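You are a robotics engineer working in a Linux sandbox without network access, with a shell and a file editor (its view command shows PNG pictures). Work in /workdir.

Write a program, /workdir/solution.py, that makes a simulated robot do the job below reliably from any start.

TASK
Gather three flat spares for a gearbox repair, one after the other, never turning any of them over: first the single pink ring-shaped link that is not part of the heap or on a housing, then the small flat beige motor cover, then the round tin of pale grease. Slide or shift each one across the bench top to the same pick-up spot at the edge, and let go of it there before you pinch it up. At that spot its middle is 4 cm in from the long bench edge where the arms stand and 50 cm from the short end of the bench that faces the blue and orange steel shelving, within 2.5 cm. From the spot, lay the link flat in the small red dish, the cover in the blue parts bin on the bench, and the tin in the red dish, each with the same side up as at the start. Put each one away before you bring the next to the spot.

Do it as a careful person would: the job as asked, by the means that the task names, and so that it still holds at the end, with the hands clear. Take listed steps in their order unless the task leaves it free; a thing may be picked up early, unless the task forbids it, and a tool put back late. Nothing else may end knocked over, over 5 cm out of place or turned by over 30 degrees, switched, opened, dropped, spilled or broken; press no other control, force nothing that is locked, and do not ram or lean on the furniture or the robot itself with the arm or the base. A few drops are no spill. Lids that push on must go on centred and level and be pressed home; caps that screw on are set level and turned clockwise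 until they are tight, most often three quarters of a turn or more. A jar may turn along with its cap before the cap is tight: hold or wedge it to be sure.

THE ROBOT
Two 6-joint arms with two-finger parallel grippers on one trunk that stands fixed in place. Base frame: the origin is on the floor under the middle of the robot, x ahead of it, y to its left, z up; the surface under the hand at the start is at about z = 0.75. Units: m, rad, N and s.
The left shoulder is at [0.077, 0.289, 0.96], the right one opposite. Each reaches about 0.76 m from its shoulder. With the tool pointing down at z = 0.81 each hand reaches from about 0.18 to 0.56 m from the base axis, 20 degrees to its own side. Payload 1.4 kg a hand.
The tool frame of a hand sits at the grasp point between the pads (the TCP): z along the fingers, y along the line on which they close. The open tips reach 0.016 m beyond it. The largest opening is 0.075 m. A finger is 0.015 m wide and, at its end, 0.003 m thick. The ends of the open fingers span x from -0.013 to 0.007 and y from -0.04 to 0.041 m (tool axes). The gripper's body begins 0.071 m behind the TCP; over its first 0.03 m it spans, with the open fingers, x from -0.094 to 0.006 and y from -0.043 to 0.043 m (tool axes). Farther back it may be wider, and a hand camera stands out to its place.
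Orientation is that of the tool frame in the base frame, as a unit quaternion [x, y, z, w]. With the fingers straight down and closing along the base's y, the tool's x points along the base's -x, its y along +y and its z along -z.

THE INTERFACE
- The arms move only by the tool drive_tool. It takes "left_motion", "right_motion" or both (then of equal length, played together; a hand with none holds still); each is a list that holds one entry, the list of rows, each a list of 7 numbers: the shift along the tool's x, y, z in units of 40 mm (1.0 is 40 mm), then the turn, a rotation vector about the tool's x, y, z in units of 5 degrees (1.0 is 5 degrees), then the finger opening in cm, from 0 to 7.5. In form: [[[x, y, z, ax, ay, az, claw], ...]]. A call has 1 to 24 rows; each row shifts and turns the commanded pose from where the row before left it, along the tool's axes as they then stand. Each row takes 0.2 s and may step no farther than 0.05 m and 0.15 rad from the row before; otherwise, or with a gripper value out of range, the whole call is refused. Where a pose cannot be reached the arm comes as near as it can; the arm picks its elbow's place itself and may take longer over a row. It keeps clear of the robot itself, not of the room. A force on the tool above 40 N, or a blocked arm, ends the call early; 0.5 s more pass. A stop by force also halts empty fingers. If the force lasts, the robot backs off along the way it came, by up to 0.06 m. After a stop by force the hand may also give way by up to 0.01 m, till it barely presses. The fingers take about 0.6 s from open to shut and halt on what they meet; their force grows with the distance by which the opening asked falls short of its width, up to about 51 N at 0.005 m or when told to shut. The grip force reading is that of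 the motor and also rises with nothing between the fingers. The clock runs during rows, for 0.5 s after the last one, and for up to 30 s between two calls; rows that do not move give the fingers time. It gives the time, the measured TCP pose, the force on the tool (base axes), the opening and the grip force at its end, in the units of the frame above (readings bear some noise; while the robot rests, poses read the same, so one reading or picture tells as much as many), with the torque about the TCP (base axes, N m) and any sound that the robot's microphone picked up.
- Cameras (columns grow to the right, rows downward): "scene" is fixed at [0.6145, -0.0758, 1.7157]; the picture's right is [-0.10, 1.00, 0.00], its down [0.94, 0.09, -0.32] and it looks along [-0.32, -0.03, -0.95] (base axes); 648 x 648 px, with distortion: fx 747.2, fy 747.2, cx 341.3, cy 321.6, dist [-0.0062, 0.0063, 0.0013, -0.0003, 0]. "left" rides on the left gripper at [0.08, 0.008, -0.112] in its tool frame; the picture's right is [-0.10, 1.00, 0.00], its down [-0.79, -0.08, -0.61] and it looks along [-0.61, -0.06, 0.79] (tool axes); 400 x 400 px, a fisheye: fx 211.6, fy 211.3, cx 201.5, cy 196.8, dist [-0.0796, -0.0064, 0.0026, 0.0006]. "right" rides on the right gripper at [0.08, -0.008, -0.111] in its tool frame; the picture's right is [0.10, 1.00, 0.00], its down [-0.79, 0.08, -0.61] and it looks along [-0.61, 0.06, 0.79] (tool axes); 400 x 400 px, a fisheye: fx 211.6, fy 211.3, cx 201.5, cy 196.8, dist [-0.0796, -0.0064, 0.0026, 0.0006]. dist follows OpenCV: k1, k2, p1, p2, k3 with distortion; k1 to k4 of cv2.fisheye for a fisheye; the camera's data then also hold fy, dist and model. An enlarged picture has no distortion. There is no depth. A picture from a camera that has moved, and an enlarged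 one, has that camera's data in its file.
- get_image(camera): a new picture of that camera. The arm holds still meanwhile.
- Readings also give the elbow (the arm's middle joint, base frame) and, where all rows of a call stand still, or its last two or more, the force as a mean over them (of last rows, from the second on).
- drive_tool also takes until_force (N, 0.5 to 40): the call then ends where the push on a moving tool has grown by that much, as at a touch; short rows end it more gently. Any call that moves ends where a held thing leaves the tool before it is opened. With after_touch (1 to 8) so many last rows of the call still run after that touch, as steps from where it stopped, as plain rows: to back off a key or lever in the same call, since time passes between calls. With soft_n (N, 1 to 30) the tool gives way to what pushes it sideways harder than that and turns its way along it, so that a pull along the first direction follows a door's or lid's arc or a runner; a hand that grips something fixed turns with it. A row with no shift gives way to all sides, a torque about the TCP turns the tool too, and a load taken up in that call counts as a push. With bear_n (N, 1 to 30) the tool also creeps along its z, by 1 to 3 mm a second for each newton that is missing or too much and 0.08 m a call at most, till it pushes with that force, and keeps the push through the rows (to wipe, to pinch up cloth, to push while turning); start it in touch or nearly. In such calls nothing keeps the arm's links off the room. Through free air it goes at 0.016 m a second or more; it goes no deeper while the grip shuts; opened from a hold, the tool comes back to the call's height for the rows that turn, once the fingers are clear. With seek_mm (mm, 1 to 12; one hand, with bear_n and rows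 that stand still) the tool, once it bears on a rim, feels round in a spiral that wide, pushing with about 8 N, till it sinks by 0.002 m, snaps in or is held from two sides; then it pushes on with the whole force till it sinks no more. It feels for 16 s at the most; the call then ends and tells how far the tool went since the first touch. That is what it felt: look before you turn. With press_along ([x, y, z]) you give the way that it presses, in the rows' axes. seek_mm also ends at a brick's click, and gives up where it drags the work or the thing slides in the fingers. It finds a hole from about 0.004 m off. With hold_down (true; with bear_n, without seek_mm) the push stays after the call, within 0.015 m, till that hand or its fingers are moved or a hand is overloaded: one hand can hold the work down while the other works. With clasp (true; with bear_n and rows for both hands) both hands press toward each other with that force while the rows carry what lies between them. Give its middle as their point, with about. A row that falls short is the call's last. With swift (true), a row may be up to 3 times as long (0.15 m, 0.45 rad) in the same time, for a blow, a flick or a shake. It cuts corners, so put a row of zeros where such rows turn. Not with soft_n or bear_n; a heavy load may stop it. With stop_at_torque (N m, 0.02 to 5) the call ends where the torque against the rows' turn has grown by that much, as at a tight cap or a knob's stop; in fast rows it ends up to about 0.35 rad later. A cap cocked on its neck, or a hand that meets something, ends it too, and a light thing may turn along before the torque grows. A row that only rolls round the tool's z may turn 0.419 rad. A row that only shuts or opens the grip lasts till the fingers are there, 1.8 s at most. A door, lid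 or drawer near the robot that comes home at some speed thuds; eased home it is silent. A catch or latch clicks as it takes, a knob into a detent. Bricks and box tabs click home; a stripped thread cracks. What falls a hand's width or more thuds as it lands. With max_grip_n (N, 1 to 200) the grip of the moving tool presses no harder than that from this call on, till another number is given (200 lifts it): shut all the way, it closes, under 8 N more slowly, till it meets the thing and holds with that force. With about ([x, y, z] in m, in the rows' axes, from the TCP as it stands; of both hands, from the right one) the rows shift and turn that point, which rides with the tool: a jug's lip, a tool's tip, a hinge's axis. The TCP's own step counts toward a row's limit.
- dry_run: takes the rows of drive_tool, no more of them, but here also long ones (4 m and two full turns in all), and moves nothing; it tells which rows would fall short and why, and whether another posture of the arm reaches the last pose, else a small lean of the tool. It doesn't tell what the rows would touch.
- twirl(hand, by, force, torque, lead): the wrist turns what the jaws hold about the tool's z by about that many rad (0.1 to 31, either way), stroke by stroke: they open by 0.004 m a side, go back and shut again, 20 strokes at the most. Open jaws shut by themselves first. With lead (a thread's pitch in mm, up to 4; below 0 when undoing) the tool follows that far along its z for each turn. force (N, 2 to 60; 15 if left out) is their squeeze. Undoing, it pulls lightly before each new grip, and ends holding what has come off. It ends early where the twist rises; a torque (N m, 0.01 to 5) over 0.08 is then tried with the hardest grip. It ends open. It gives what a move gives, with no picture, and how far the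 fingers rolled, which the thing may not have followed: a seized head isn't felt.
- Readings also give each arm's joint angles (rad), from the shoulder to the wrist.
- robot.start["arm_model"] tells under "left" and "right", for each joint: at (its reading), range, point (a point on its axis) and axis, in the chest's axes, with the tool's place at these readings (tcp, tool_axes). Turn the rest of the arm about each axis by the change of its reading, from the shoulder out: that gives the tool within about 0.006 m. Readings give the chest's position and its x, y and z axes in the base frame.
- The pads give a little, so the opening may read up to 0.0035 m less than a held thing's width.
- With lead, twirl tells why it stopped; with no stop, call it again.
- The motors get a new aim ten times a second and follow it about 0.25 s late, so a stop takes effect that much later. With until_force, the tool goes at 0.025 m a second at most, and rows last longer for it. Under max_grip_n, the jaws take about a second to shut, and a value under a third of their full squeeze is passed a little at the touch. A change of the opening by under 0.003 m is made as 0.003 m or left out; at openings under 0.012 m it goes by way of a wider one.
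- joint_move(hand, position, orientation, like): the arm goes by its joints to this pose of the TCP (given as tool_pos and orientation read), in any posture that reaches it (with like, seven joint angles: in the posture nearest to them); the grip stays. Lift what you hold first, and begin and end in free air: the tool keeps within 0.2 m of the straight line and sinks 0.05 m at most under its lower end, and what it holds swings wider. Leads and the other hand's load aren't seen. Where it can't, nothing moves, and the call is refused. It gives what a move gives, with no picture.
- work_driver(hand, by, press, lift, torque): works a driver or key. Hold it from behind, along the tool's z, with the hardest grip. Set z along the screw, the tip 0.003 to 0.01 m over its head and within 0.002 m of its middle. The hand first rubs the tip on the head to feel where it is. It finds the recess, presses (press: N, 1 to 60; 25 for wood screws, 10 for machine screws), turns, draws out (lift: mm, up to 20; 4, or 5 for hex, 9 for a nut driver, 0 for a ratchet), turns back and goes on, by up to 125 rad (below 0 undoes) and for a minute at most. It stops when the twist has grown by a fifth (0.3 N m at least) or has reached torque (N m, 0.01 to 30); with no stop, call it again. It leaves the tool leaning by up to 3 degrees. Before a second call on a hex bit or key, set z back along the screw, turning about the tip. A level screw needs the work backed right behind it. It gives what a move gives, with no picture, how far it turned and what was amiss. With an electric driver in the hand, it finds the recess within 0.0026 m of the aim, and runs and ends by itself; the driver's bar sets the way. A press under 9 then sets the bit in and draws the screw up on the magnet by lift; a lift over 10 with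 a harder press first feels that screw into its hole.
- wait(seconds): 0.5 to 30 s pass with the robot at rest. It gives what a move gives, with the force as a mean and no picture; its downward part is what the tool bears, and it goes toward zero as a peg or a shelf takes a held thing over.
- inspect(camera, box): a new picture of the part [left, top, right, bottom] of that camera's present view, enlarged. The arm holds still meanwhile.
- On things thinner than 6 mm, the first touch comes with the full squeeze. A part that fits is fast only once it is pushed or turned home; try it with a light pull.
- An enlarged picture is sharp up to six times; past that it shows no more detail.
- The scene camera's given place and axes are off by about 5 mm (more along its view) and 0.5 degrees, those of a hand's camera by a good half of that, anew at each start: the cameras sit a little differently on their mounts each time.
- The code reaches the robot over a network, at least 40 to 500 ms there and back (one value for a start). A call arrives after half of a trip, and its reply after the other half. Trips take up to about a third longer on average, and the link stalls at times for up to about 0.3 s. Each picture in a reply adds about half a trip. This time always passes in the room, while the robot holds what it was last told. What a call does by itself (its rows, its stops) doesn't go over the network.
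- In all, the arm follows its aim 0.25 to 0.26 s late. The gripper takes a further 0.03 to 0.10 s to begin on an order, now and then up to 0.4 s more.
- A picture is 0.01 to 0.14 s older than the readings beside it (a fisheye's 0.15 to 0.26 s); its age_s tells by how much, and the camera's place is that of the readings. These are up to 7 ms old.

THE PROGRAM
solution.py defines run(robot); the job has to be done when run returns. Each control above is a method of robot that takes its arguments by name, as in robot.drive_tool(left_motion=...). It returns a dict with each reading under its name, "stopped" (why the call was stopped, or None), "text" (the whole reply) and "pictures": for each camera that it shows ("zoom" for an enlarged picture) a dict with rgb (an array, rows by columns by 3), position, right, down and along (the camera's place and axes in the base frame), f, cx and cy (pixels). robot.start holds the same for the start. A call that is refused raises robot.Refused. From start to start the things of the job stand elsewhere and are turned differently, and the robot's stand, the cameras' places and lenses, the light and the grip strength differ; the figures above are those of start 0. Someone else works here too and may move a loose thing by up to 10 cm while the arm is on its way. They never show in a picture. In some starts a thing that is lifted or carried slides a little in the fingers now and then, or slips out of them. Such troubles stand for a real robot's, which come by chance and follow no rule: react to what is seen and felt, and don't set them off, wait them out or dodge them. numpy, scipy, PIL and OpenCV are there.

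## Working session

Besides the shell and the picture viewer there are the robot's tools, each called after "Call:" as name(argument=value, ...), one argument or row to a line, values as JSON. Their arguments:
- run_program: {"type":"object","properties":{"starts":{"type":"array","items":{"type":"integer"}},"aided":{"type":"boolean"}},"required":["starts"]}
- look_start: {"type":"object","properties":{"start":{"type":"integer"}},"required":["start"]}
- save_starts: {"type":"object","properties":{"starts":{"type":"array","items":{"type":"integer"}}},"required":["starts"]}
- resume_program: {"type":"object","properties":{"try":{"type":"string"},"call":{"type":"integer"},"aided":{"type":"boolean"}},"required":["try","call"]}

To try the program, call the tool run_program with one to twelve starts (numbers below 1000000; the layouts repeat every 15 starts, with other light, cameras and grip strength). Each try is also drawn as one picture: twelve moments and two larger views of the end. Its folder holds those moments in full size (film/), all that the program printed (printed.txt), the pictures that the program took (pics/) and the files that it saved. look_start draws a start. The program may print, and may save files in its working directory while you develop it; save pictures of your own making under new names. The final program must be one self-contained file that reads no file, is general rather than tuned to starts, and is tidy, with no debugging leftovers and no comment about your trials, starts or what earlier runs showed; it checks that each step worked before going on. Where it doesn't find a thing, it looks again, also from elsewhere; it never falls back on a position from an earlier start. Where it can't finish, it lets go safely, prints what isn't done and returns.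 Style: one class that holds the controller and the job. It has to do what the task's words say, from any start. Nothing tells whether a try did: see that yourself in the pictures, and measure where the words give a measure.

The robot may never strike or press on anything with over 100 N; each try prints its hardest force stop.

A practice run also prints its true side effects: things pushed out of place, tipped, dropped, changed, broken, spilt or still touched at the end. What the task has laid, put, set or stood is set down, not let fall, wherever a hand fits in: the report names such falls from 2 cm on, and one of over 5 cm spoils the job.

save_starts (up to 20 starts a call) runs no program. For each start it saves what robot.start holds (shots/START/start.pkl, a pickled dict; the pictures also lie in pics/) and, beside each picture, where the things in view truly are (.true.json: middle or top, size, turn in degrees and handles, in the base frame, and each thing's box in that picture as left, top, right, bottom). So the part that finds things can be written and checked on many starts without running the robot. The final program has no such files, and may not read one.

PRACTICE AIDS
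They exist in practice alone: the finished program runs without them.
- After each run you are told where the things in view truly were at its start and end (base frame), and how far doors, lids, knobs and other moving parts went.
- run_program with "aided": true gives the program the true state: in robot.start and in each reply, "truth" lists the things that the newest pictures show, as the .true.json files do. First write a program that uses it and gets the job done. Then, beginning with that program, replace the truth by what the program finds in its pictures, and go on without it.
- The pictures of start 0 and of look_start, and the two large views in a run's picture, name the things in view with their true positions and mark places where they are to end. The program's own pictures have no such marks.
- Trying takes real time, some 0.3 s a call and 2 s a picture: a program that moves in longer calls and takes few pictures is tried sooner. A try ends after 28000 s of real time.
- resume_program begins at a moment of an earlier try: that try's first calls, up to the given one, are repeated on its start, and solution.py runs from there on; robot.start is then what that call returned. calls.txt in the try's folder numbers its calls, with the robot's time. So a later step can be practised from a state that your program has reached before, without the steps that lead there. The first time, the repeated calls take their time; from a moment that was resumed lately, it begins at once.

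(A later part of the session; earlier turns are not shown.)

Call:
run_program(
  starts=[246,251,252,253,254,255,256,257,258,259,260,262],
  aided=true,
)

```text
start 246: the program ran to its end; ended at 378 s after 282 calls; force stops 0; side effects: none; picture: runs/041_start246/film.png
truly, at the start (base frame, m): crank link middle [0.477, 0.056, 0.752], turned -47.0 degrees; bare bench strip top [0.445, 0.35, 0.75], turned 90.0 degrees; reject dish top [0.555, 0.071, 0.754], turned -179.0 degrees; motor cover middle [0.391, 0.071, 0.756], turned 20.0 degrees; pin bin top [0.637, -0.109, 0.754], turned 100.0 degrees; grease tin middle [0.419, 0.226, 0.76], turned -131.0 degrees; reject dish middle [0.555, 0.071, 0.762], turned -179.0 degrees
truly, at the end (base frame, m): crank link middle [0.54, 0.066, 0.756], turned -90.0 degrees; bare bench strip top [0.445, 0.35, 0.75], turned 90.0 degrees; reject dish top [0.558, 0.069, 0.754], turned -179.0 degrees; motor cover middle [0.586, -0.135, 0.76], turned 11.0 degrees; pin bin top [0.637, -0.109, 0.754], turned 100.0 degrees; grease tin middle [0.572, 0.069, 0.764], turned -74.0 degrees
truly, parts that move: contact arm turns from -4 (shut) to 100 (open) degrees: 100 at the start, 100 to 100 on the way, 100 at the end
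The link lies in the dish.
The cover lies in the bin.
The tin lies in the dish.

start 251: the program ran to its end; ended at 539 s after 338 calls; force stops 0; side effects: none; picture: runs/041_start251/film.png
truly, at the start (base frame, m): crank link middle [0.442, -0.116, 0.752], turned -162.0 degrees; bare bench strip top [0.395, 0.25, 0.75], turned 90.0 degrees; reject dish top [0.505, 0.048, 0.754], turned -85.0 degrees; motor cover middle [0.412, -0.05, 0.756], turned 125.0 degrees; pin bin top [0.594, -0.228, 0.754], turned 75.0 degrees; grease tin middle [0.39, 0.17, 0.76], turned 144.0 degrees; reject dish middle [0.505, 0.048, 0.762], turned -85.0 degrees; pin bin middle [0.594, -0.228, 0.787], turned 75.0 degrees; marker pen middle [0.66, -0.02, 0.759], turned 102.0 degrees
truly, at the end (base frame, m): crank link middle [0.511, 0.072, 0.756], turned -27.0 degrees; bare bench strip top [0.395, 0.25, 0.75], turned 90.0 degrees; reject dish top [0.506, 0.048, 0.754], turned -85.0 degrees; motor cover middle [0.547, -0.218, 0.76], turned -15.0 degrees; pin bin top [0.594, -0.228, 0.754], turned 75.0 degrees; grease tin middle [0.511, 0.035, 0.764], turned -68.0 degrees; bare housing middle [0.611, 0.396, 0.761], turned 81.0 degrees
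truly, parts that move: zero key slides from 0 (shut) to 2 (open) mm: -0 at the start, -0 to -0 on the way, -0 at the end; count key slides from 0 (shut) to 2 (open) mm: -0 at the start, -0 to -0 on the way, -0 at the end; contact arm turns from -4 (shut) to 100 (open) degrees: 100 at the start, 100 to 100 on the way, 100 at the end
Trouble with the tin: the left hand stopped (stopped in row 14 (left hand): the held thing left the tool; the commanded pose is now the measured one).
The link lies in the dish.
The cover lies in the bin.
The tin lies in the dish.

start 252: the program ran to its end; ended at 389 s after 341 calls; force stops 0; side effects: none; picture: runs/041_start252/film.png
truly, at the start (base frame, m): crank link middle [0.371, -0.095, 0.752], turned 133.0 degrees; bare bench strip top [0.345, 0.3, 0.75], turned 90.0 degrees; reject dish top [0.437, 0.015, 0.754], turned -114.0 degrees; motor cover middle [0.256, 0.061, 0.756], turned 7.0 degrees; pin bin top [0.508, -0.232, 0.754], turned 170.0 degrees; grease tin middle [0.248, 0.144, 0.76], turned 68.0 degrees; reject dish middle [0.437, 0.015, 0.762], turned -114.0 degrees; pin bin middle [0.508, -0.232, 0.787], turned 170.0 degrees; marker pen middle [0.61, 0.03, 0.759], turned 102.0 degrees; rubber stamp middle [0.65, -0.32, 0.789], turned -180.0 degrees
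truly, at the end (base frame, m): crank link middle [0.425, -0.006, 0.756], turned 127.0 degrees; bare bench strip top [0.345, 0.3, 0.75], turned 90.0 degrees; reject dish top [0.437, 0.015, 0.754], turned -114.0 degrees; motor cover middle [0.498, -0.284, 0.76], turned 80.0 degrees; pin bin top [0.508, -0.232, 0.754], turned 170.0 degrees; grease tin middle [0.445, 0.019, 0.764], turned 124.0 degrees; pin bin middle [0.508, -0.232, 0.787], turned 170.0 degrees; bare housing middle [0.561, 0.446, 0.761], turned 81.0 degrees; ink pad middle [0.575, -0.425, 0.758], turned 90.0 degrees
truly, parts that move: contact arm turns from -4 (shut) to 100 (open) degrees: 100 at the start, 100 to 100 on the way, 100 at the end; count key slides from 0 (shut) to 2 (open) mm: -0 at the start, -0 to -0 on the way, -0 at the end; zero key slides from 0 (shut) to 2 (open) mm: -0 at the start, -0 to -0 on the way, -0 at the end
Trouble with the link: the fingers do not hold it.
The link lies in the dish.
The cover lies in the bin.
The tin lies in the dish.

start 253: the program ran to its end; ended at 415 s after 322 calls; force stops 0; side effects: none; picture: runs/041_start253/film.png
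truly, at the start (base frame, m): crank link middle [0.448, -0.118, 0.752], turned -78.0 degrees; bare bench strip top [0.395, 0.3, 0.75], turned 90.0 degrees; reject dish top [0.487, 0.082, 0.754], turned 94.0 degrees; motor cover middle [0.344, 0.058, 0.756], turned -20.0 degrees; pin bin top [0.555, -0.238, 0.754], turned 178.0 degrees; grease tin middle [0.329, 0.127, 0.76], turned -96.0 degrees; reject dish middle [0.487, 0.082, 0.762], turned 94.0 degrees; pin bin middle [0.555, -0.238, 0.787], turned 178.0 degrees
truly, at the end (base frame, m): crank link middle [0.488, 0.104, 0.756], turned -22.0 degrees; bare bench strip top [0.395, 0.3, 0.75], turned 90.0 degrees; reject dish top [0.489, 0.081, 0.754], turned 95.0 degrees; motor cover middle [0.544, -0.256, 0.76], turned 178.0 degrees; pin bin top [0.555, -0.238, 0.754], turned 178.0 degrees; grease tin middle [0.494, 0.068, 0.764], turned 14.0 degrees; bare housing middle [0.611, 0.446, 0.761], turned 81.0 degrees; pin bin middle [0.555, -0.238, 0.787], turned 178.0 degrees
truly, parts that move: contact arm turns from -4 (shut) to 100 (open) degrees: 100 at the start, 100 to 100 on the way, 100 at the end; count key slides from 0 (shut) to 2 (open) mm: -0 at the start, -0 to -0 on the way, -0 at the end
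Trouble with the link: the hand's camera does not see it.
The link lies in the dish.
The cover lies in the bin.
The tin lies in the dish.

start 254: the program ran to its end; ended at 565 s after 453 calls; force stops 0; side effects: none; picture: runs/041_start254/film.png
truly, at the start (base frame, m): crank link middle [0.386, -0.169, 0.752], turned 74.0 degrees; bare bench strip top [0.345, 0.3, 0.75], turned 90.0 degrees; reject dish top [0.433, 0.063, 0.754], turned -98.0 degrees; motor cover middle [0.305, 0.011, 0.756], turned 8.0 degrees; pin bin top [0.606, -0.186, 0.754], turned -177.0 degrees; grease tin middle [0.323, 0.121, 0.76], turned 136.0 degrees; reject dish middle [0.433, 0.063, 0.762], turned -98.0 degrees; marker pen middle [0.61, 0.03, 0.759], turned 102.0 degrees; ink pad middle [0.575, -0.425, 0.758], turned 90.0 degrees
truly, at the end (base frame, m): bare bench strip top [0.345, 0.3, 0.75], turned 90.0 degrees; reject dish top [0.433, 0.063, 0.754], turned -98.0 degrees; motor cover middle [0.584, -0.224, 0.76], turned 3.0 degrees; pin bin top [0.606, -0.186, 0.754], turned -177.0 degrees; grease tin middle [0.432, 0.055, 0.767], turned -147.0 degrees; bare housing middle [0.561, 0.446, 0.761], turned 81.0 degrees; ink pad middle [0.575, -0.425, 0.758], turned 90.0 degrees
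truly, parts that move: count key slides from 0 (shut) to 2 (open) mm: -0 at the start, -0 to -0 on the way, -0 at the end; zero key slides from 0 (shut) to 2 (open) mm: -0 at the start, -0 to -0 on the way, -0 at the end; contact arm turns from -4 (shut) to 100 (open) degrees: 100 at the start, 100 to 100 on the way, 100 at the end
Trouble with the link: the left hand stopped (stopped in row 24 (left hand): the held thing left the tool; the commanded pose is now the measured one).
Trouble with the link: the left hand stopped (stopped in row 4 (left hand): the held thing left the tool; the commanded pose is now the measured one).
The link lies in the dish.
The link does NOT have the same side up as at the start.
The cover lies in the bin.
The tin lies in the dish.

start 255: the program ran to its end; ended at 337 s after 258 calls; force stops 0; side effects: none; picture: runs/041_start255/film.png
truly, at the start (base frame, m): crank link middle [0.416, -0.078, 0.752], turned 80.0 degrees; bare bench strip top [0.395, 0.25, 0.75], turned 90.0 degrees; reject dish top [0.484, 0.013, 0.754], turned 74.0 degrees; motor cover middle [0.291, -0.013, 0.756], turned -152.0 degrees; pin bin top [0.555, -0.252, 0.754], turned 93.0 degrees; grease tin middle [0.35, 0.065, 0.76], turned -95.0 degrees; pin bin middle [0.555, -0.252, 0.787], turned 93.0 degrees; reject dish middle [0.484, 0.013, 0.762], turned 74.0 degrees; rubber stamp middle [0.7, -0.37, 0.789], turned -180.0 degrees; ink pad middle [0.625, -0.475, 0.758], turned 90.0 degrees
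truly, at the end (base frame, m): crank link middle [0.476, -0.008, 0.756], turned 136.0 degrees; bare bench strip top [0.395, 0.25, 0.75], turned 90.0 degrees; reject dish top [0.484, 0.013, 0.754], turned 74.0 degrees; motor cover middle [0.523, -0.256, 0.76], turned -177.0 degrees; pin bin top [0.555, -0.252, 0.754], turned 93.0 degrees; grease tin middle [0.486, 0.03, 0.764], turned -16.0 degrees; pin bin middle [0.555, -0.252, 0.787], turned 93.0 degrees; bare housing middle [0.611, 0.396, 0.761], turned 81.0 degrees
truly, parts that move: zero key slides from 0 (shut) to 2 (open) mm: -0 at the start, -0 to -0 on the way, -0 at the end; count key slides from 0 (shut) to 2 (open) mm: -0 at the start, -0 to -0 on the way, -0 at the end; contact arm turns from -4 (shut) to 100 (open) degrees: 100 at the start, 100 to 100 on the way, 100 at the end
The link lies in the dish.
The cover lies in the bin.
The tin lies in the dish.

start 256: the program ran to its end; ended at 328 s after 282 calls; force stops 0; side effects: none; picture: runs/041_start256/film.png
truly, at the start (base frame, m): crank link middle [0.449, -0.081, 0.752], turned 90.0 degrees; bare bench strip top [0.395, 0.3, 0.75], turned 90.0 degrees; reject dish top [0.488, -0.008, 0.754], turned -75.0 degrees; motor cover middle [0.39, -0.049, 0.756], turned -35.0 degrees; pin bin top [0.535, -0.21, 0.754], turned 101.0 degrees; grease tin middle [0.322, 0.156, 0.76], turned 157.0 degrees; pin bin middle [0.535, -0.21, 0.787], turned 101.0 degrees; reject dish middle [0.488, -0.008, 0.762], turned -75.0 degrees; ink pad middle [0.625, -0.425, 0.758], turned 90.0 degrees; rubber stamp middle [0.7, -0.32, 0.789], turned -180.0 degrees; marker pen middle [0.66, 0.03, 0.759], turned 102.0 degrees
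truly, at the end (base frame, m): crank link middle [0.494, -0.023, 0.756], turned 3.0 degrees; bare bench strip top [0.395, 0.3, 0.75], turned 90.0 degrees; reject dish top [0.49, -0.005, 0.754], turned -74.0 degrees; motor cover middle [0.509, -0.217, 0.76], turned -169.0 degrees; pin bin top [0.535, -0.21, 0.754], turned 101.0 degrees; grease tin middle [0.488, 0.009, 0.764], turned 157.0 degrees; pin bin middle [0.535, -0.21, 0.787], turned 101.0 degrees; bare housing middle [0.611, 0.446, 0.761], turned 81.0 degrees
truly, parts that move: count key slides from 0 (shut) to 2 (open) mm: -0 at the start, -0 to -0 on the way, -0 at the end; zero key slides from 0 (shut) to 2 (open) mm: -0 at the start, -0 to -0 on the way, -0 at the end; contact arm turns from -4 (shut) to 100 (open) degrees: 100 at the start, 100 to 100 on the way, 100 at the end
The link lies in the dish.
The cover lies in the bin.
The tin lies in the dish.

start 257: the program ran to its end; ended at 370 s after 309 calls; force stops 0; side effects: none; picture: runs/041_start257/film.png
truly, at the start (base frame, m): crank link middle [0.466, -0.074, 0.752], turned -53.0 degrees; bare bench strip top [0.445, 0.3, 0.75], turned 90.0 degrees; reject dish top [0.535, 0.091, 0.754], turned 3.0 degrees; motor cover middle [0.383, 0.01, 0.756], turned -143.0 degrees; pin bin top [0.606, -0.209, 0.754], turned 1.0 degrees; grease tin middle [0.385, 0.112, 0.76], turned -42.0 degrees; reject dish middle [0.535, 0.091, 0.762], turned 3.0 degrees; pin bin middle [0.606, -0.209, 0.787], turned 1.0 degrees
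truly, at the end (base frame, m): crank link middle [0.514, 0.093, 0.756], turned 65.0 degrees; bare bench strip top [0.445, 0.3, 0.75], turned 90.0 degrees; reject dish top [0.535, 0.091, 0.754], turned 3.0 degrees; motor cover middle [0.583, -0.236, 0.76], turned -179.0 degrees; pin bin top [0.606, -0.209, 0.754], turned 1.0 degrees; grease tin middle [0.552, 0.093, 0.764], turned -48.0 degrees
truly, parts that move: count key slides from 0 (shut) to 2 (open) mm: -0 at the start, -0 to -0 on the way, -0 at the end; zero key slides from 0 (shut) to 2 (open) mm: -0 at the start, -0 to -0 on the way, -0 at the end; contact arm turns from -4 (shut) to 100 (open) degrees: 100 at the start, 100 to 100 on the way, 100 at the end
Trouble with the link: the fingers do not hold it.
The link lies in the dish.
The cover lies in the bin.
The tin lies in the dish.

start 258: the program ran to its end; ended at 412 s after 261 calls; force stops 0; side effects: none; picture: runs/041_start258/film.png
truly, at the start (base frame, m): crank link middle [0.313, -0.159, 0.752], turned -90.0 degrees; bare bench strip top [0.345, 0.25, 0.75], turned 90.0 degrees; reject dish top [0.426, -0.05, 0.754], turned 170.0 degrees; motor cover middle [0.257, 0.021, 0.756], turned -39.0 degrees; pin bin top [0.484, -0.285, 0.754], turned -74.0 degrees; grease tin middle [0.289, 0.094, 0.76], turned -31.0 degrees; pin bin middle [0.484, -0.285, 0.787], turned -74.0 degrees; reject dish middle [0.426, -0.05, 0.762], turned 170.0 degrees; marker pen middle [0.61, -0.02, 0.759], turned 102.0 degrees; rubber stamp middle [0.65, -0.37, 0.789], turned -180.0 degrees; ink pad middle [0.575, -0.475, 0.758], turned 90.0 degrees
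truly, at the end (base frame, m): crank link middle [0.448, -0.058, 0.756], turned -128.0 degrees; bare bench strip top [0.345, 0.25, 0.75], turned 90.0 degrees; reject dish top [0.426, -0.05, 0.754], turned 170.0 degrees; motor cover middle [0.435, -0.301, 0.76], turned 16.0 degrees; pin bin top [0.484, -0.285, 0.754], turned -74.0 degrees; grease tin middle [0.416, -0.049, 0.764], turned -60.0 degrees; pin bin middle [0.484, -0.285, 0.787], turned -74.0 degrees; bare housing middle [0.561, 0.396, 0.761], turned 81.0 degrees; ink pad middle [0.575, -0.475, 0.758], turned 90.0 degrees
truly, parts that move: count key slides from 0 (shut) to 2 (open) mm: -0 at the start, -0 to -0 on the way, -0 at the end; zero key slides from 0 (shut) to 2 (open) mm: -0 at the start, -0 to -0 on the way, -0 at the end; contact arm turns from -4 (shut) to 100 (open) degrees: 100 at the start, 100 to 100 on the way, 100 at the end
The link lies in the dish.
The cover lies in the bin.
The tin lies in the dish.

start 259: the program ran to its end; ended at 407 s after 342 calls; force stops 0; side effects: none; picture: runs/041_start259/film.png
truly, at the start (base frame, m): crank link middle [0.362, -0.142, 0.752], turned -179.0 degrees; bare bench strip top [0.345, 0.3, 0.75], turned 90.0 degrees; reject dish top [0.427, 0.019, 0.754], turned 58.0 degrees; motor cover middle [0.266, 0.013, 0.756], turned 40.0 degrees; pin bin top [0.508, -0.19, 0.754], turned -5.0 degrees; grease tin middle [0.316, 0.084, 0.76], turned 87.0 degrees; reject dish middle [0.427, 0.019, 0.762], turned 58.0 degrees; pin bin middle [0.508, -0.19, 0.787], turned -5.0 degrees; marker pen middle [0.61, 0.03, 0.759], turned 102.0 degrees
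truly, at the end (base frame, m): crank link middle [0.412, 0.001, 0.756], turned 118.0 degrees; bare bench strip top [0.345, 0.3, 0.75], turned 90.0 degrees; reject dish top [0.428, 0.02, 0.754], turned 58.0 degrees; motor cover middle [0.507, -0.213, 0.76], turned 85.0 degrees; pin bin top [0.508, -0.19, 0.754], turned -5.0 degrees; grease tin middle [0.437, 0.029, 0.764], turned 169.0 degrees; bare housing middle [0.561, 0.446, 0.761], turned 81.0 degrees; ink pad middle [0.575, -0.425, 0.758], turned 90.0 degrees; pin bin middle [0.508, -0.19, 0.787], turned -5.0 degrees
truly, parts that move: contact arm turns from -4 (shut) to 100 (open) degrees: 100 at the start, 100 to 100 on the way, 100 at the end; count key slides from 0 (shut) to 2 (open) mm: -0 at the start, -0 to -0 on the way, -0 at the end
Trouble with the cover: it is no longer at the spot.
The link lies in the dish.
The cover lies in the bin.
The tin lies in the dish.

start 260: the program ran to its end; ended at 332 s after 265 calls; force stops 0; side effects: none; picture: runs/041_start260/film.png
truly, at the start (base frame, m): crank link middle [0.371, -0.053, 0.752], turned -104.0 degrees; bare bench strip top [0.345, 0.35, 0.75], turned 90.0 degrees; reject dish top [0.45, 0.075, 0.754], turned 62.0 degrees; motor cover middle [0.232, 0.078, 0.756], turned -60.0 degrees; pin bin top [0.564, -0.122, 0.754], turned 112.0 degrees; grease tin middle [0.314, 0.101, 0.76], turned -28.0 degrees; reject dish middle [0.45, 0.075, 0.762], turned 62.0 degrees; pin bin middle [0.564, -0.122, 0.787], turned 112.0 degrees; marker pen middle [0.61, 0.08, 0.759], turned 102.0 degrees; rubber stamp middle [0.65, -0.27, 0.789], turned -180.0 degrees; ink pad middle [0.575, -0.375, 0.758], turned 90.0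 degrees
truly, at the end (base frame, m): crank link middle [0.438, 0.062, 0.756], turned -42.0 degrees; bare bench strip top [0.345, 0.35, 0.75], turned 90.0 degrees; reject dish top [0.45, 0.075, 0.754], turned 62.0 degrees; motor cover middle [0.529, -0.138, 0.76], turned -158.0 degrees; pin bin top [0.564, -0.122, 0.754], turned 112.0 degrees; grease tin middle [0.456, 0.089, 0.764], turned 20.0 degrees; bare housing middle [0.561, 0.496, 0.761], turned 81.0 degrees; ink pad middle [0.575, -0.375, 0.758], turned 90.0 degrees
truly, parts that move: count key slides from 0 (shut) to 2 (open) mm: -0 at the start, -0 to -0 on the way, -0 at the end; zero key slides from 0 (shut) to 2 (open) mm: -0 at the start, -0 to -0 on the way, -0 at the end; contact arm turns from -4 (shut) to 100 (open) degrees: 100 at the start, 100 to 100 on the way, 100 at the end
The link lies in the dish.
The cover lies in the bin.
The tin lies in the dish.

start 262: the program ran to its end; ended at 490 s after 374 calls; force stops 0; side effects: none; picture: runs/041_start262/film.png
truly, at the start (base frame, m): crank link middle [0.436, -0.006, 0.752], turned 150.0 degrees; bare bench strip top [0.395, 0.3, 0.75], turned 90.0 degrees; reject dish top [0.494, 0.077, 0.754], turned 21.0 degrees; motor cover middle [0.34, 0.055, 0.756], turned -74.0 degrees; pin bin top [0.615, -0.157, 0.754], turned 97.0 degrees; grease tin middle [0.334, 0.164, 0.76], turned 25.0 degrees; reject dish middle [0.494, 0.077, 0.762], turned 21.0 degrees; pin bin middle [0.615, -0.157, 0.787], turned 97.0 degrees; marker pen middle [0.66, 0.03, 0.759], turned 102.0 degrees
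truly, at the end (base frame, m): crank link middle [0.472, 0.07, 0.756], turned 82.0 degrees; bare bench strip top [0.395, 0.3, 0.75], turned 90.0 degrees; reject dish top [0.494, 0.077, 0.754], turned 21.0 degrees; motor cover middle [0.572, -0.163, 0.76], turned -173.0 degrees; pin bin top [0.615, -0.157, 0.754], turned 97.0 degrees; grease tin middle [0.512, 0.083, 0.764], turned 21.0 degrees; bare housing middle [0.611, 0.446, 0.761], turned 81.0 degrees
truly, parts that move: contact arm turns from -4 (shut) to 100 (open) degrees: 100 at the start, 100 to 100 on the way, 100 at the end
Trouble with the link: the fingers do not hold it.
Trouble with the link: the fingers do not hold it.
The link lies in the dish.
The cover lies in the bin.
The tin lies in the dish.
```

```bash
cd /workdir && python summ.py runs/041_start* | cut -c1-330; grep -n "left the tool\|^==\|!!" runs/041_start254/dev.txt | cut -c1-250 | head -70
```

```text
041_start246 t377 F14 | link 18,3,z756,t0 cover -17,55,z760,t0 tin -14,0,z764,t0 | moved dish 4/0 bin 0/0 
     sli link err 2 lift 1 tilt 2  put link drop 1 z 756 t0/1  sli cover err 2 lift 2 tilt 0  put cover drop 0 z 760 t0/1  sli tin err 4 lift 1 tilt 1  put tin drop 0 z 764 t0/1
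041_start251 t539 F11 | link -23,7,z756,t0 cover -3,48,z760,t0 tin 13,4,z764,t0 | moved dish 1/0 bin 0/0 
     sli link err 5 lift 0 tilt 2  put link drop 3 z 756 t0/1  sli cover err 3 lift 2 tilt 1  put cover drop 1 z 760 t0/1  sli tin err 4 lift 4 tilt 2
     put tin @244 !! the left hand stopped (stopped in row 14 (left hand): the held thing l -> [372. -48. 760.] t0
     sli tin err 1 lift 4 tilt 1  put tin drop 0 z 764 t0/2
041_start252 t389 F11 | link 24,-2,z756,t0 cover 1,53,z760,t0 tin -7,6,z764,t0 | moved dish 0/0 bin 0/0 
   
     sli link @25 !! the fingers do not hold it -> [371. -96. 752.] t0
     sli link err 4 lift 1 tilt 3  put link drop 4 z 756 t0/2  sli cover err 4 lift 2 tilt 4  put cover drop 0 z 760 t0/2  sli tin err 4 lift 1 tilt 2  put tin drop 1 z 764 t0/1
041_start253 t414 F10 | link 23,-1,z756,t0 cover 10,18,z760,t0 tin -13,-4,z764,t0 | moved dish 2/1 bin 0/0 
     sli link err 9 lift 2 tilt 2
     put link @70 !! the hand's camera does not see it -> [301. -41. 752.] t0
     sli link err 6 lift 0 tilt 1  put link drop 2 z 756 t0/2  sli cover err 1 lift 1 tilt 2  put cover drop 1 z 760 t0/3  sli tin err 3 lift 0 tilt 1  put tin drop 0 z 764 t0/3
041_start254 t564 F13 | link 8,-6,z755,t178 cover 24,37,z760,t0 tin 8,0,z767,t2 | moved dish 0/0 bin 0/0 
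     sli link err 4 lift 0 tilt 1
     put link @81 !! the left hand stopped (stopped in row 24 (left hand): the held thing l -> [396.  10. 752.] t0
     sli link err 155 lift 0 tilt 0  sli link err 137 lift 0 tilt 1  sli link err 7 lift 2 tilt 1
     put link @261 !! the left hand stopped (stopped in row 4 (left hand): the held thing le -> [426.  56. 755.] t177
     sli cover err 2 lift 3 tilt 2  put cover drop 0 z 760 t0/3  sli tin err 4 lift 2 tilt 2  put tin drop 3 z 767 t2/2
041_start255 t336 F11 | link -22,2,z756,t0 cover -2,32,z760,t0 tin 17,3,z764,t0 | moved dish 0/0 bin 0/0 
     sli link err 4 lift 1 tilt 2  put link drop 0 z 756 t0/1  sli cover err 3 lift 2 tilt 1  put cover drop 0 z 760 t0/2  sli tin err 1 lift 0 tilt 1  put tin drop 1 z 764 t0/3
041_start256 t328 F13 | link 18,-1,z756,t0 cover -2,27,z760,t0 tin -14,2,z764,t0 | moved dish 4/1 bin 0/0 
     sli link err 2 lift 3 tilt 1  put link drop 3 z 756 t0/2  sli cover err 5 lift 1 tilt 1  put cover drop 0 z 760 t0/3  sli tin err 1 lift 0 tilt 0  put tin drop 0 z 764 t0/1
041_start257 t370 F12 | link -21,3,z756,t0 cover -23,-27,z760,t0 tin 17,1,z764,t0 | moved dish 0/0 bin 0/0 
   
     sli link @25 !! the fingers do not hold it -> [463. -72. 752.] t0
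     sli link err 4 lift 2 tilt 2  put link drop 5 z 756 t0/2  sli cover err 2 lift 5 tilt 1  put cover drop 0 z 760 t0/2  sli tin err 1 lift 1 tilt 1  put tin drop 0 z 764 t0/2
041_start258 t412 F13 | link -23,4,z756,t0 cover 2,-52,z760,t0 tin 10,1,z764,t0 | moved dish 0/0 bin 0/0 
     sli link err 6 lift 3 tilt 2  put link drop 1 z 756 t0/1  sli cover err 2 lift 0 tilt 0  put cover drop 1 z 760 t0/1  sli tin err 2 lift 0 tilt 1  put tin drop 0 z 764 t0/0
041_start259 t406 F11 | link -25,4,z756,t0 cover 1,-23,z760,t0 tin 12,-3,z764,t0 | moved dish 1/0 bin 0/0 
     sli link err 2 lift 3 tilt 2  put link drop 4 z 756 t0/2  sli cover err 7 lift 2 tilt 1
     put cover @170 !! it is no longer at the spot -> [ 277. -134.  756.] t0
     sli cover err 5 lift 1 tilt 2  put cover drop 3 z 760 t0/2  sli tin err 7 lift 1 tilt 2  put tin drop 4 z 764 t0/2
041_start260 t332 F13 | link -17,4,z756,t0 cover -2,38,z760,t0 tin 15,1,z764,t0 | moved dish 0/0 bin 0/0 
     sli link err 8 lift 1 tilt 2  put link drop 0 z 756 t0/1  sli cover err 6 lift 1 tilt 1  put cover drop 0 z 760 t0/1  sli tin err 7 lift 3 tilt 1  put tin drop 0 z 764 t0/1
041_start262 t490 F14 | link -23,1,z756,t0 cover -1,43,z760,t0 tin 19,-1,z764,t0 | moved dish 0/0 bin 0/0 
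   
     sli link @25 !! the fingers do not hold it -> [435. -10. 752.] t0
     sli link err 2 lift 1 tilt 1
     put link @88 !! the fingers do not hold it -> [300. -48. 752.] t0
     sli link err 8 lift 3 tilt 1  put link drop 2 z 756 t0/1  sli cover err 6 lift 1 tilt 1  put cover drop 1 z 760 t0/2  sli tin err 6 lift 4 tilt 1  put tin drop 4 z 764 t0/2
2:== withdraw left right
17:== calibrate left
26:== calibrate right
40:== withdraw left right
42:== locate
45:== slide_to_spot link dish
56:== pinch link
109:== release right
114:== withdraw left right
117:== locate
122:== put_away link dish
132:== pinch link
151:== carry link
152:    100 t121 l n24 [381.6 3.1 783.7 -7 -1] lag [-29.7 -37.7 -9.3] g0.0/31 F [-1  1  1] stopped in row 24 (left hand): the held thing left the tool; the commanded pose is now the measured one  |link [396.0 10.0 752.0] y150 t0
154:  !! carry the left hand stopped (stopped in row 24 (left hand): the held thing left the tool; the commanded pose is now the measured one)
155:  !! put_away the left hand stopped (stopped in row 24 (left hand): the held thing left the tool; the commanded pose is now the measured one)
156:== withdraw left right
160:== locate
165:== slide_to_spot link dish
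176:== pinch link
224:== withdraw left right
227:== locate
232:== slide_to_spot link dish
243:== pinch link
309:== withdraw left right
312:== locate
317:== slide_to_spot link dish
328:== pinch link
366:== release left
371:== withdraw left right
374:== locate
379:== put_away link dish
389:== pinch link
408:== carry link
410:    281 t346 l n4 [407.1 39.2 789.3 -7 -1] lag [-4.7 -1.5 -3.7] g0.0/31 F [-1  0  0] stopped in row 4 (left hand): the held thing left the tool; the commanded pose is now the measured one  |link [426.0 56.0 755.0] y178 t177
412:  !! carry the left hand stopped (stopped in row 4 (left hand): the held thing left the tool; the commanded pose is now the measured one)
413:  !! put_away the left hand stopped (stopped in row 4 (left hand): the held thing left the tool; the commanded pose is now the measured one)
414:== withdraw left right
418:== locate
423:== withdraw left right
424:== locate
427:== slide_to_spot cover bin
439:== pinch cover
472:== release right
477:== withdraw left right
480:== locate
485:== put_away cover bin
494:== pinch cover
510:== carry cover
532:== release right
541:== withdraw left right
543:== locate
548:== withdraw left right
549:== locate
552:== slide_to_spot tin dish
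562:== pinch tin
600:== release left
605:== withdraw left right
608:== locate
613:== put_away tin dish
623:== pinch tin
640:== carry tin
658:== release left
667:== withdraw left right
670:== locate
675:== withdraw left
676:== withdraw right
```

```bash
cd /workdir && sed -n '132,154p;386,413p' runs/041_start254/dev.txt | cut -c1-210; cat t_slips.py
```

```text
== pinch link
   plan_approach [0.0 0.0 11.0] (0.0s)
    85 t102 l n2 [240.5 -54.0 778.2 -91 1] lag [0.8 -2.6 1.9] g28.1/0 F [ 1 -1  1]  
    86 t103 l n2 [238.3 -51.1 773.4 -91 0] lag [0.1 -2.0 2.9] g28.1/0 F [-1  2  2]  
    87 t104 l n2 [239.0 -51.0 771.1 -91 1] lag [0.9 -2.5 4.7] g28.1/0 F [ 0 -2  2]  
    88 t104 l n1 [238.8 -51.7 768.0 -91 1] lag [1.3 -3.7 5.0] g28.1/0 F [-1  0  2]  
    89 t105 l n1 [237.6 -49.7 763.9 -91 1] lag [0.5 -2.6 3.9] g28.1/0 F [ 2 -2  0]  
    90 t106 l n1 [237.7 -49.6 761.9 -91 1] lag [0.2 -2.2 4.9] g28.1/0 F [-1  1  2]  
    91 t107 l n1 [238.1 -50.5 757.8 -91 1] lag [0.4 -2.8 4.7] g28.1/0 F [0 1 2]  
    92 t108 l n1 [237.2 -50.3 755.3 -91 0] lag [-0.5 -2.8 5.3] g28.1/0 F [-1  4  3]  
    93 t109 l n1 [238.4 -49.8 751.7 -91 0] lag [0.2 -2.3 4.7] g28.1/0 F [0 0 2]  
    94 t110 l n1 [238.3 -49.9 751.5 -91 0] lag [0.2 -2.2 7.5] g28.1/0 F [0 0 3]  
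    95 t111 l n1 [237.9 -50.1 751.2 -91 0] lag [0.0 -2.2 10.2] g28.1/0 F [-1  0  6]  
    96 t112 l n1 [238.6 -49.6 752.0 -91 0] lag [0.7 -1.7 3.8] g28.1/0 F [ 2 -3  0]  
   touch left dz 2.0
    97 get_image left 
   note link () True [237.8 -55.5 750.0 75 1] d[-8.2 -4.5] cands 0.90/0.83/0.90 (0.1s)
    98 t113 l n1 [238.2 -51.0 749.7 -91 0] lag [-0.6 -0.4 3.5] g28.1/0 F [-2  5  2]  
    99 t115 l n2 [239.3 -52.1 749.7 -91 0] lag [0.5 -1.5 3.5] g14.4/7 F [-1  3  2]   |link [247.0 -51.0 752.0] y60 t0
== carry link
    100 t121 l n24 [381.6 3.1 783.7 -7 -1] lag [-29.7 -37.7 -9.3] g0.0/31 F [-1  1  1] stopped in row 24 (left hand): the held thing left the tool; the commanded pose is now the measured one  |link [396.0 10.0 
    101 wait 1 
  !! carry the left hand stopped (stopped in row 24 (left hand): the held thing left the tool; the commanded pose is now the measured one)
   note link (0.004,) True [237.8 -59.9 750.0 88 1] d[-9.2 -3.9] cands 0.91/1.10/0.91 (0.1s)
   note link () True [237.9 -60.2 750.0 89 1] d[-9.1 -4.2] cands 0.91/1.10/0.91 (0.1s)
   hover_over left [237.8 -55.2 750.0 -78 0] cost 3.0 (1.9s)
== pinch link
   plan_approach [0.0 0.0 11.0] (0.0s)
    265 t324 l n3 [238.3 -57.5 782.3 -77 1] lag [2.0 -3.4 7.2] g26.9/0 F [0 0 1]  
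    266 t325 l n2 [238.0 -56.1 774.6 -77 1] lag [2.0 -3.4 6.6] g26.9/0 F [-1  0  2]  
    267 t326 l n2 [237.2 -54.6 769.5 -77 1] lag [1.3 -2.4 6.0] g26.9/0 F [0 0 1]  
    268 t327 l n1 [237.3 -54.7 766.2 -77 1] lag [1.1 -2.1 5.7] g26.9/0 F [-1  0  2]  
    269 t328 l n1 [236.5 -54.8 762.5 -78 0] lag [0.0 -1.9 5.0] g26.9/0 F [-1  2  0]  
    270 t329 l n2 [237.4 -55.1 760.0 -78 1] lag [0.1 -2.0 6.6] g26.9/0 F [-1  2  2]  
    271 t330 l n1 [238.1 -56.2 756.7 -78 1] lag [0.6 -3.0 6.6] g26.9/0 F [0 1 2]  
    272 t331 l n1 [238.4 -56.1 753.7 -78 1] lag [1.1 -3.5 6.7] g26.9/0 F [-1 -1  2]  
    273 t332 l n1 [238.3 -56.3 751.1 -78 1] lag [1.3 -4.3 7.1] g26.9/0 F [0 0 2]  
    274 t333 l n1 [237.9 -55.7 749.5 -78 1] lag [1.2 -4.4 8.5] g26.9/0 F [0 0 4]  
    275 t334 l n1 [238.1 -55.6 749.4 -78 1] lag [1.5 -4.6 11.4] g26.9/0 F [-1 -1  5]  
    276 t334 l n1 [237.0 -55.9 750.2 -78 1] lag [0.4 -4.9 3.7] g26.9/0 F [ 1 -1  0]  
   touch left dz 0.2
    277 get_image left 
   note link () True [237.6 -61.3 750.0 88 1] d[-9.4 -5.3] cands 0.88/0.85/0.88 (0.1s)
    278 t336 l n1 [237.5 -57.1 750.2 -78 0] lag [-0.0 -0.7 3.9] g26.9/0 F [-4  8  0]  
    279 t338 l n2 [238.3 -58.2 750.0 -78 0] lag [0.7 -1.9 3.7] g14.4/7 F [-2  3  1]   |link [248.0 -56.0 752.0] y74 t0
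== carry link
    280 t344 l n24 [397.5 20.3 787.6 -7 -0] lag [-14.3 -20.4 -5.4] g14.4/7 F [ 5 -4 -1]   |link [410.0 25.0 789.0] y145 t2
    281 t346 l n4 [407.1 39.2 789.3 -7 -1] lag [-4.7 -1.5 -3.7] g0.0/31 F [-1  0  0] stopped in row 4 (left hand): the held thing left the tool; the commanded pose is now the measured one  |link [426.0 56.0 755
    282 wait 1 
  !! carry the left hand stopped (stopped in row 4 (left hand): the held thing left the tool; the commanded pose is now the measured one)
  !! put_away the left hand stopped (stopped in row 4 (left hand): the held thing left the tool; the commanded pose is now the measured one)
import pickle,glob,os,numpy as np
NAME={'crank link':'link','motor cover':'cover','grease tin':'tin'}
n=0; tot={}
for run in sorted(glob.glob('runs/0*')):
    if not os.path.exists(run+'/log.pkl'): continue
    L=pickle.load(open(run+'/log.pkl','rb'))
    if len(L[0])!=3 or not (L[0][2] or {}).get('truth'): continue
    n+=1; T={}; up={}; t=0; lifts={}; hist={}
    for i,(nm,k,r) in enumerate(L):
        t=r.get('time_s',t); old=dict(T)
        for x in r.get('truth') or []:
            if x['name'] in NAME and 'centre' in x: T[NAME[x['name']]]=np.r_[x['centre'],x.get('tilt',0)]
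        for s,v in T.items():
            z=v[2]-{'link':.752,'cover':.756,'tin':.76}[s]
            if z>.011 and s not in up: up[s]=t
            if z<.006 and s in up and 'left the tool' not in str(r.get('stopped')): tot.setdefault(s,[]).append(t-up.pop(s))
        if 'left the tool' in str(r.get('stopped')):
            h='left' if 'left_motion' in k else 'right'; p=np.array(r[h+'_tool_pos'])
            s=min(old,key=lambda s:np.linalg.norm(old[s][:3]-L[max(j for j in range(i) if h+'_tool_pos' in L[j][2])][2][h+'_tool_pos']))
            later=[np.r_[x['centre'],x.get('tilt',0)] for _,_,q in L[i:i+8] for x in q.get('truth') or [] if NAME.get(x['name'])==s and 'centre' in x]
            print(run[5:],i,s,'z before',round((old[s][2]-.75)*1000),'tool z',round((p[2]-.766)*1000),'rows',len(k[h+'_motion'][0]),r['stopped'][11:17],'aloft s',round(t-up.pop(s,t),1),'->',later and np.round(later[-1]*[1000,1000,1000,1]).astype(int))
print(n,'tries',{s:(len(v),round(float(np.median(v)),1)) for s,v in tot.items()})
```

```bash
cd /workdir && python t_slips.py | cut -c1-170
```

```text
013_start2 73 link z before 2 tool z 27 rows 24 row 10 aloft s 0.0 -> [ 319 -101  752    0]
015_start12 216 tin z before 10 tool z 31 rows 23 row 8  aloft s 0.0 -> [283 -42 760   0]
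017_start23 214 link z before 50 tool z 50 rows 7 row 5  aloft s 1.9 -> [459 124 756   0]
017_start28 159 cover z before 7 tool z 24 rows 24 row 11 aloft s 0.0 -> [358 -87 756   0]
018_start15 219 tin z before 10 tool z 24 rows 24 row 7  aloft s 0.0 -> [298 -92 760   0]
020_start73 243 tin z before 10 tool z 27 rows 24 row 7  aloft s 0.0 -> [292 -40 760   0]
020_start77 240 tin z before 10 tool z 28 rows 24 row 8  aloft s 0.0 -> [375 -21 760   0]
020_start77 285 tin z before 10 tool z 26 rows 24 row 12 aloft s 0.0 -> [389 -24 760   0]
022_start97 78 link z before 49 tool z 42 rows 4 row 4  aloft s 3.2 -> [471  68 756   0]
022_start98 146 cover z before 6 tool z 36 rows 24 row 9  aloft s 0.0 -> [274 -63 756   0]
023_start136 265 tin z before 10 tool z 31 rows 23 row 11 aloft s 0.0 -> [366 -33 760   0]
023_start151 112 link z before 2 tool z 24 rows 24 row 7  aloft s 0.0 -> [315 -16 752   0]
024_start165 94 link z before 2 tool z 12 rows 23 row 3  aloft s 0.0 -> [ 296 -103  752    0]
024_start165 304 tin z before 10 tool z 25 rows 24 row 7  aloft s 0.0 -> [305 -94 760   0]
024_start170 160 cover z before 7 tool z 46 rows 24 row 16 aloft s 0.0 -> [348 -44 756   0]
024_start171 87 link z before 2 tool z 21 rows 23 row 7  aloft s 0.0 -> [368   3 752   0]
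024_start171 308 tin z before 10 tool z 32 rows 24 row 6  aloft s 0.0 -> [343   5 760   0]
024_start175 139 cover z before 6 tool z 5 rows 2 row 2  aloft s 0.0 -> [259 -11 756   0]
024_start178 242 tin z before 10 tool z 31 rows 24 row 13 aloft s 0.0 -> [364  -9 760   0]
024_start179 112 link z before 33 tool z 26 rows 3 row 3  aloft s 6.4 -> [427  42 756   0]
029_start182 122 link z before 2 tool z 4 rows 2 row 2  aloft s 0.0 -> [358 -49 752   0]
029_start188 301 cover z before 6 tool z -1 rows 2 row 2  aloft s 0.0 -> [ 258 -147  756    0]
029_start189 291 link z before 2 tool z 22 rows 24 row 14 aloft s 0.0 -> [363  41 752   0]
029_start189 555 cover z before 7 tool z 3 rows 2 row 2  aloft s 0.0 -> [291 -10 756   0]
036_start204 100 link z before 2 tool z 17 rows 24 row 3  aloft s 0.0 -> [297   8 752   0]
036_start205 126 cover z before 6 tool z 6 rows 2 row 2  aloft s 0.0 -> [263  34 756   0]
036_start210 91 link z before 2 tool z 49 rows 23 row 17 aloft s 0.0 -> [398 -48 752   0]
038_start223 107 link z before 49 tool z 40 rows 4 row 4  aloft s 4.2 -> [488  99 755 177]
041_start251 261 tin z before 10 tool z 28 rows 24 row 14 aloft s 0.0 -> [372 -48 760   0]
041_start254 100 link z before 2 tool z 37 rows 24 row 24 aloft s 0.0 -> [396  10 752   0]
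041_start254 281 link z before 39 tool z 43 rows 4 row 4  aloft s 2.1 -> [426  56 755 177]
198 tries {'link': (172, 10.3), 'cover': (168, 18.1), 'tin': (165, 10.7)}
```

```bash
cd /workdir && grep -n "" runs/038_start223/dev.txt | sed -n '135,175p' | cut -c1-200; sed -n '95,110p' runs/038_start223/calls.txt | cut -c1-160
```

```text
135:    87 t96 l n1 [295.6 -55.6 753.9 -73 13] lag [1.2 -2.1 3.6] g28.4/0 F [0 0 0]  
136:   touch left dz 2.8
137:    88 get_image left 
138:   note link () True [295.4 -51.1 750.0 -88 1] d[-4.6 -5.1] cands 0.85/0.87/0.85 (0.1s)
139:    89 t97 l n3 [295.0 -56.3 765.3 -73 12] lag [-1.4 1.9 -7.8] g28.4/0 F [ 2 -3 -4]  
140:    90 t98 l n2 [296.0 -57.0 767.5 -73 12] lag [-0.9 1.0 -0.9] g28.4/0 F [-1  3 -1]  
141:    91 t99 l n1 [297.4 -57.9 767.2 -73 12] lag [0.7 -0.4 1.8] g28.4/0 F [0 0 2]  
142:    92 t100 l n1 [297.5 -58.8 766.2 -73 13] lag [1.7 -2.4 3.8] g28.4/0 F [ 1 -1  1]  
143:    93 t101 l n1 [295.5 -56.3 762.7 -73 12] lag [0.7 -1.5 3.3] g28.4/0 F [ 1 -1  0]  
144:    94 t101 l n1 [296.0 -57.7 761.7 -73 13] lag [1.0 -3.1 6.2] g28.4/0 F [-1  3  2]  
145:    95 t102 l n1 [296.0 -57.9 758.5 -73 13] lag [1.1 -4.2 6.0] g28.4/0 F [0 0 2]  
146:    96 t103 l n1 [295.7 -56.9 755.7 -73 13] lag [0.8 -4.2 6.2] g28.4/0 F [1 0 2]  
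147:    97 t104 l n1 [295.9 -56.6 753.1 -73 13] lag [1.0 -4.4 6.6] g28.4/0 F [-1  0  2]  
148:    98 t105 l n1 [295.7 -56.4 750.8 -73 13] lag [0.8 -4.5 7.3] g28.4/0 F [-1  2  3]  
149:    99 t106 l n1 [296.0 -56.3 750.8 -73 13] lag [1.0 -4.5 10.3] g28.4/0 F [ 0 -1  4]  
150:    100 t106 l n1 [296.0 -56.2 751.2 -73 13] lag [1.0 -4.4 3.4] g28.4/0 F [ 0 -2  2]  
151:   touch left dz 0.1
152:    101 get_image left 
153:   note link () True [295.8 -51.2 750.0 -89 1] d[-4.2 -5.2] cands 0.91/0.94/0.91 (0.1s)
154:    102 t109 l n2 [297.6 -56.0 751.9 -73 13] lag [2.6 -4.2 4.1] g14.4/6 F [ 1 -3  0]   |link [300.0 -45.0 752.0] y-101 t2
155:== carry link
156:    103 t114 l n24 [484.1 87.8 798.5 0 12] lag [-10.1 -11.2 4.3] g14.4/7 F [-8  3  0]   |link [482.0 92.0 801.0] y-28 t4
157:    104 t116 l n3 [492.4 96.9 797.3 4 12] lag [-1.9 -2.1 3.1] g14.4/6 F [-5  3  0]   |link [490.0 101.0 799.0] y-25 t4
158:    105 get_image scene 
159:   survey bin[553.8 -242.7 750.0 88 1] d[-1.2 -4.7] link?[487.4 97.6 750.0 -10 1] d[-2.6 -3.4] cover[342.8 54.9 750.0 159 1] d[-1.2 -3.1] tin[328.0 124.0 750.0 91 1] d[-1.0 -3.0] dish[486.5 78.0 7
160:    106 get_image left 
161:   align left bin,cover,dish d [1.9 -2.2 3.9] shift [-1.8 -2.7 0.3] turn [-1.6  0.7  1.5]
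162:   note dish (0.004,) True [486.5 78.0 750.0 94 1] d[-0.5 -4.0] cands 0.93/1.02/0.93 (0.0s)
163:    107 t118 l n4 [495.9 98.3 790.0 4 12] lag [-0.3 -1.1 4.0] g0.0/28 F [ 1 -1  0] stopped in row 4 (left hand): the held thing left the tool; the commanded pose is now the measured one  |link [48
164:    108 wait 1 
165:  !! put_away the left hand stopped (stopped in row 4 (left hand): the held thing left the tool; the commanded pose is now the measured one)
166:== withdraw left right
167:    109 t122 l n5 [491.7 99.2 843.9 4 11] lag [-4.2 0.9 -11.1] g0.0/28 F [ 3 -1 -2]  
168:    110 t126 l n17 [247.4 449.0 980.1 0 -1] lag [-2.6 -1.0 -4.9] g74.9/0 F [ 0 -1 -2]  
169:    111 joint_move left [0.2531037681057128, 0.4521889317812659, 1.0006756674748853] [0.012678036939431937, 0.9998004201325662, 0.014321676940013774, 0.005768609167927729] [-0.56, 0.012, 0.0, 1.75
170:== locate
171:    112 get_image scene 
172:    113 inspect scene [416, 168, 578, 330] 
173:   note link () True [489.4 97.0 754.0 -31 -1] d[1.4 -2.0] cands 0.92/1.03/0.92 (0.1s)
174:   survey bin[553.8 -242.7 750.0 88 1] d[-1.2 -4.7] link[489.4 97.0 754.0 -31 -1] d[1.4 -2.0] cover[342.8 54.9 750.0 159 1] d[-1.2 -3.1] tin[328.0 124.0 750.0 91 1] d[-1.0 -3.0] dish[486.5 78.0 75
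175:== withdraw left right
95 102.3 s drive_tool
96 103.1 s drive_tool
97 103.9 s drive_tool
98 104.8 s drive_tool
99 105.6 s drive_tool
100 106.4 s drive_tool
101 106.5 s get_image
102 108.8 s drive_tool
103 114.3 s drive_tool
104 115.6 s drive_tool
105 115.7 s get_image
106 116.0 s get_image
107 118.5 s drive_tool
108 120.1 s wait
109 121.8 s drive_tool
110 125.8 s drive_tool
```

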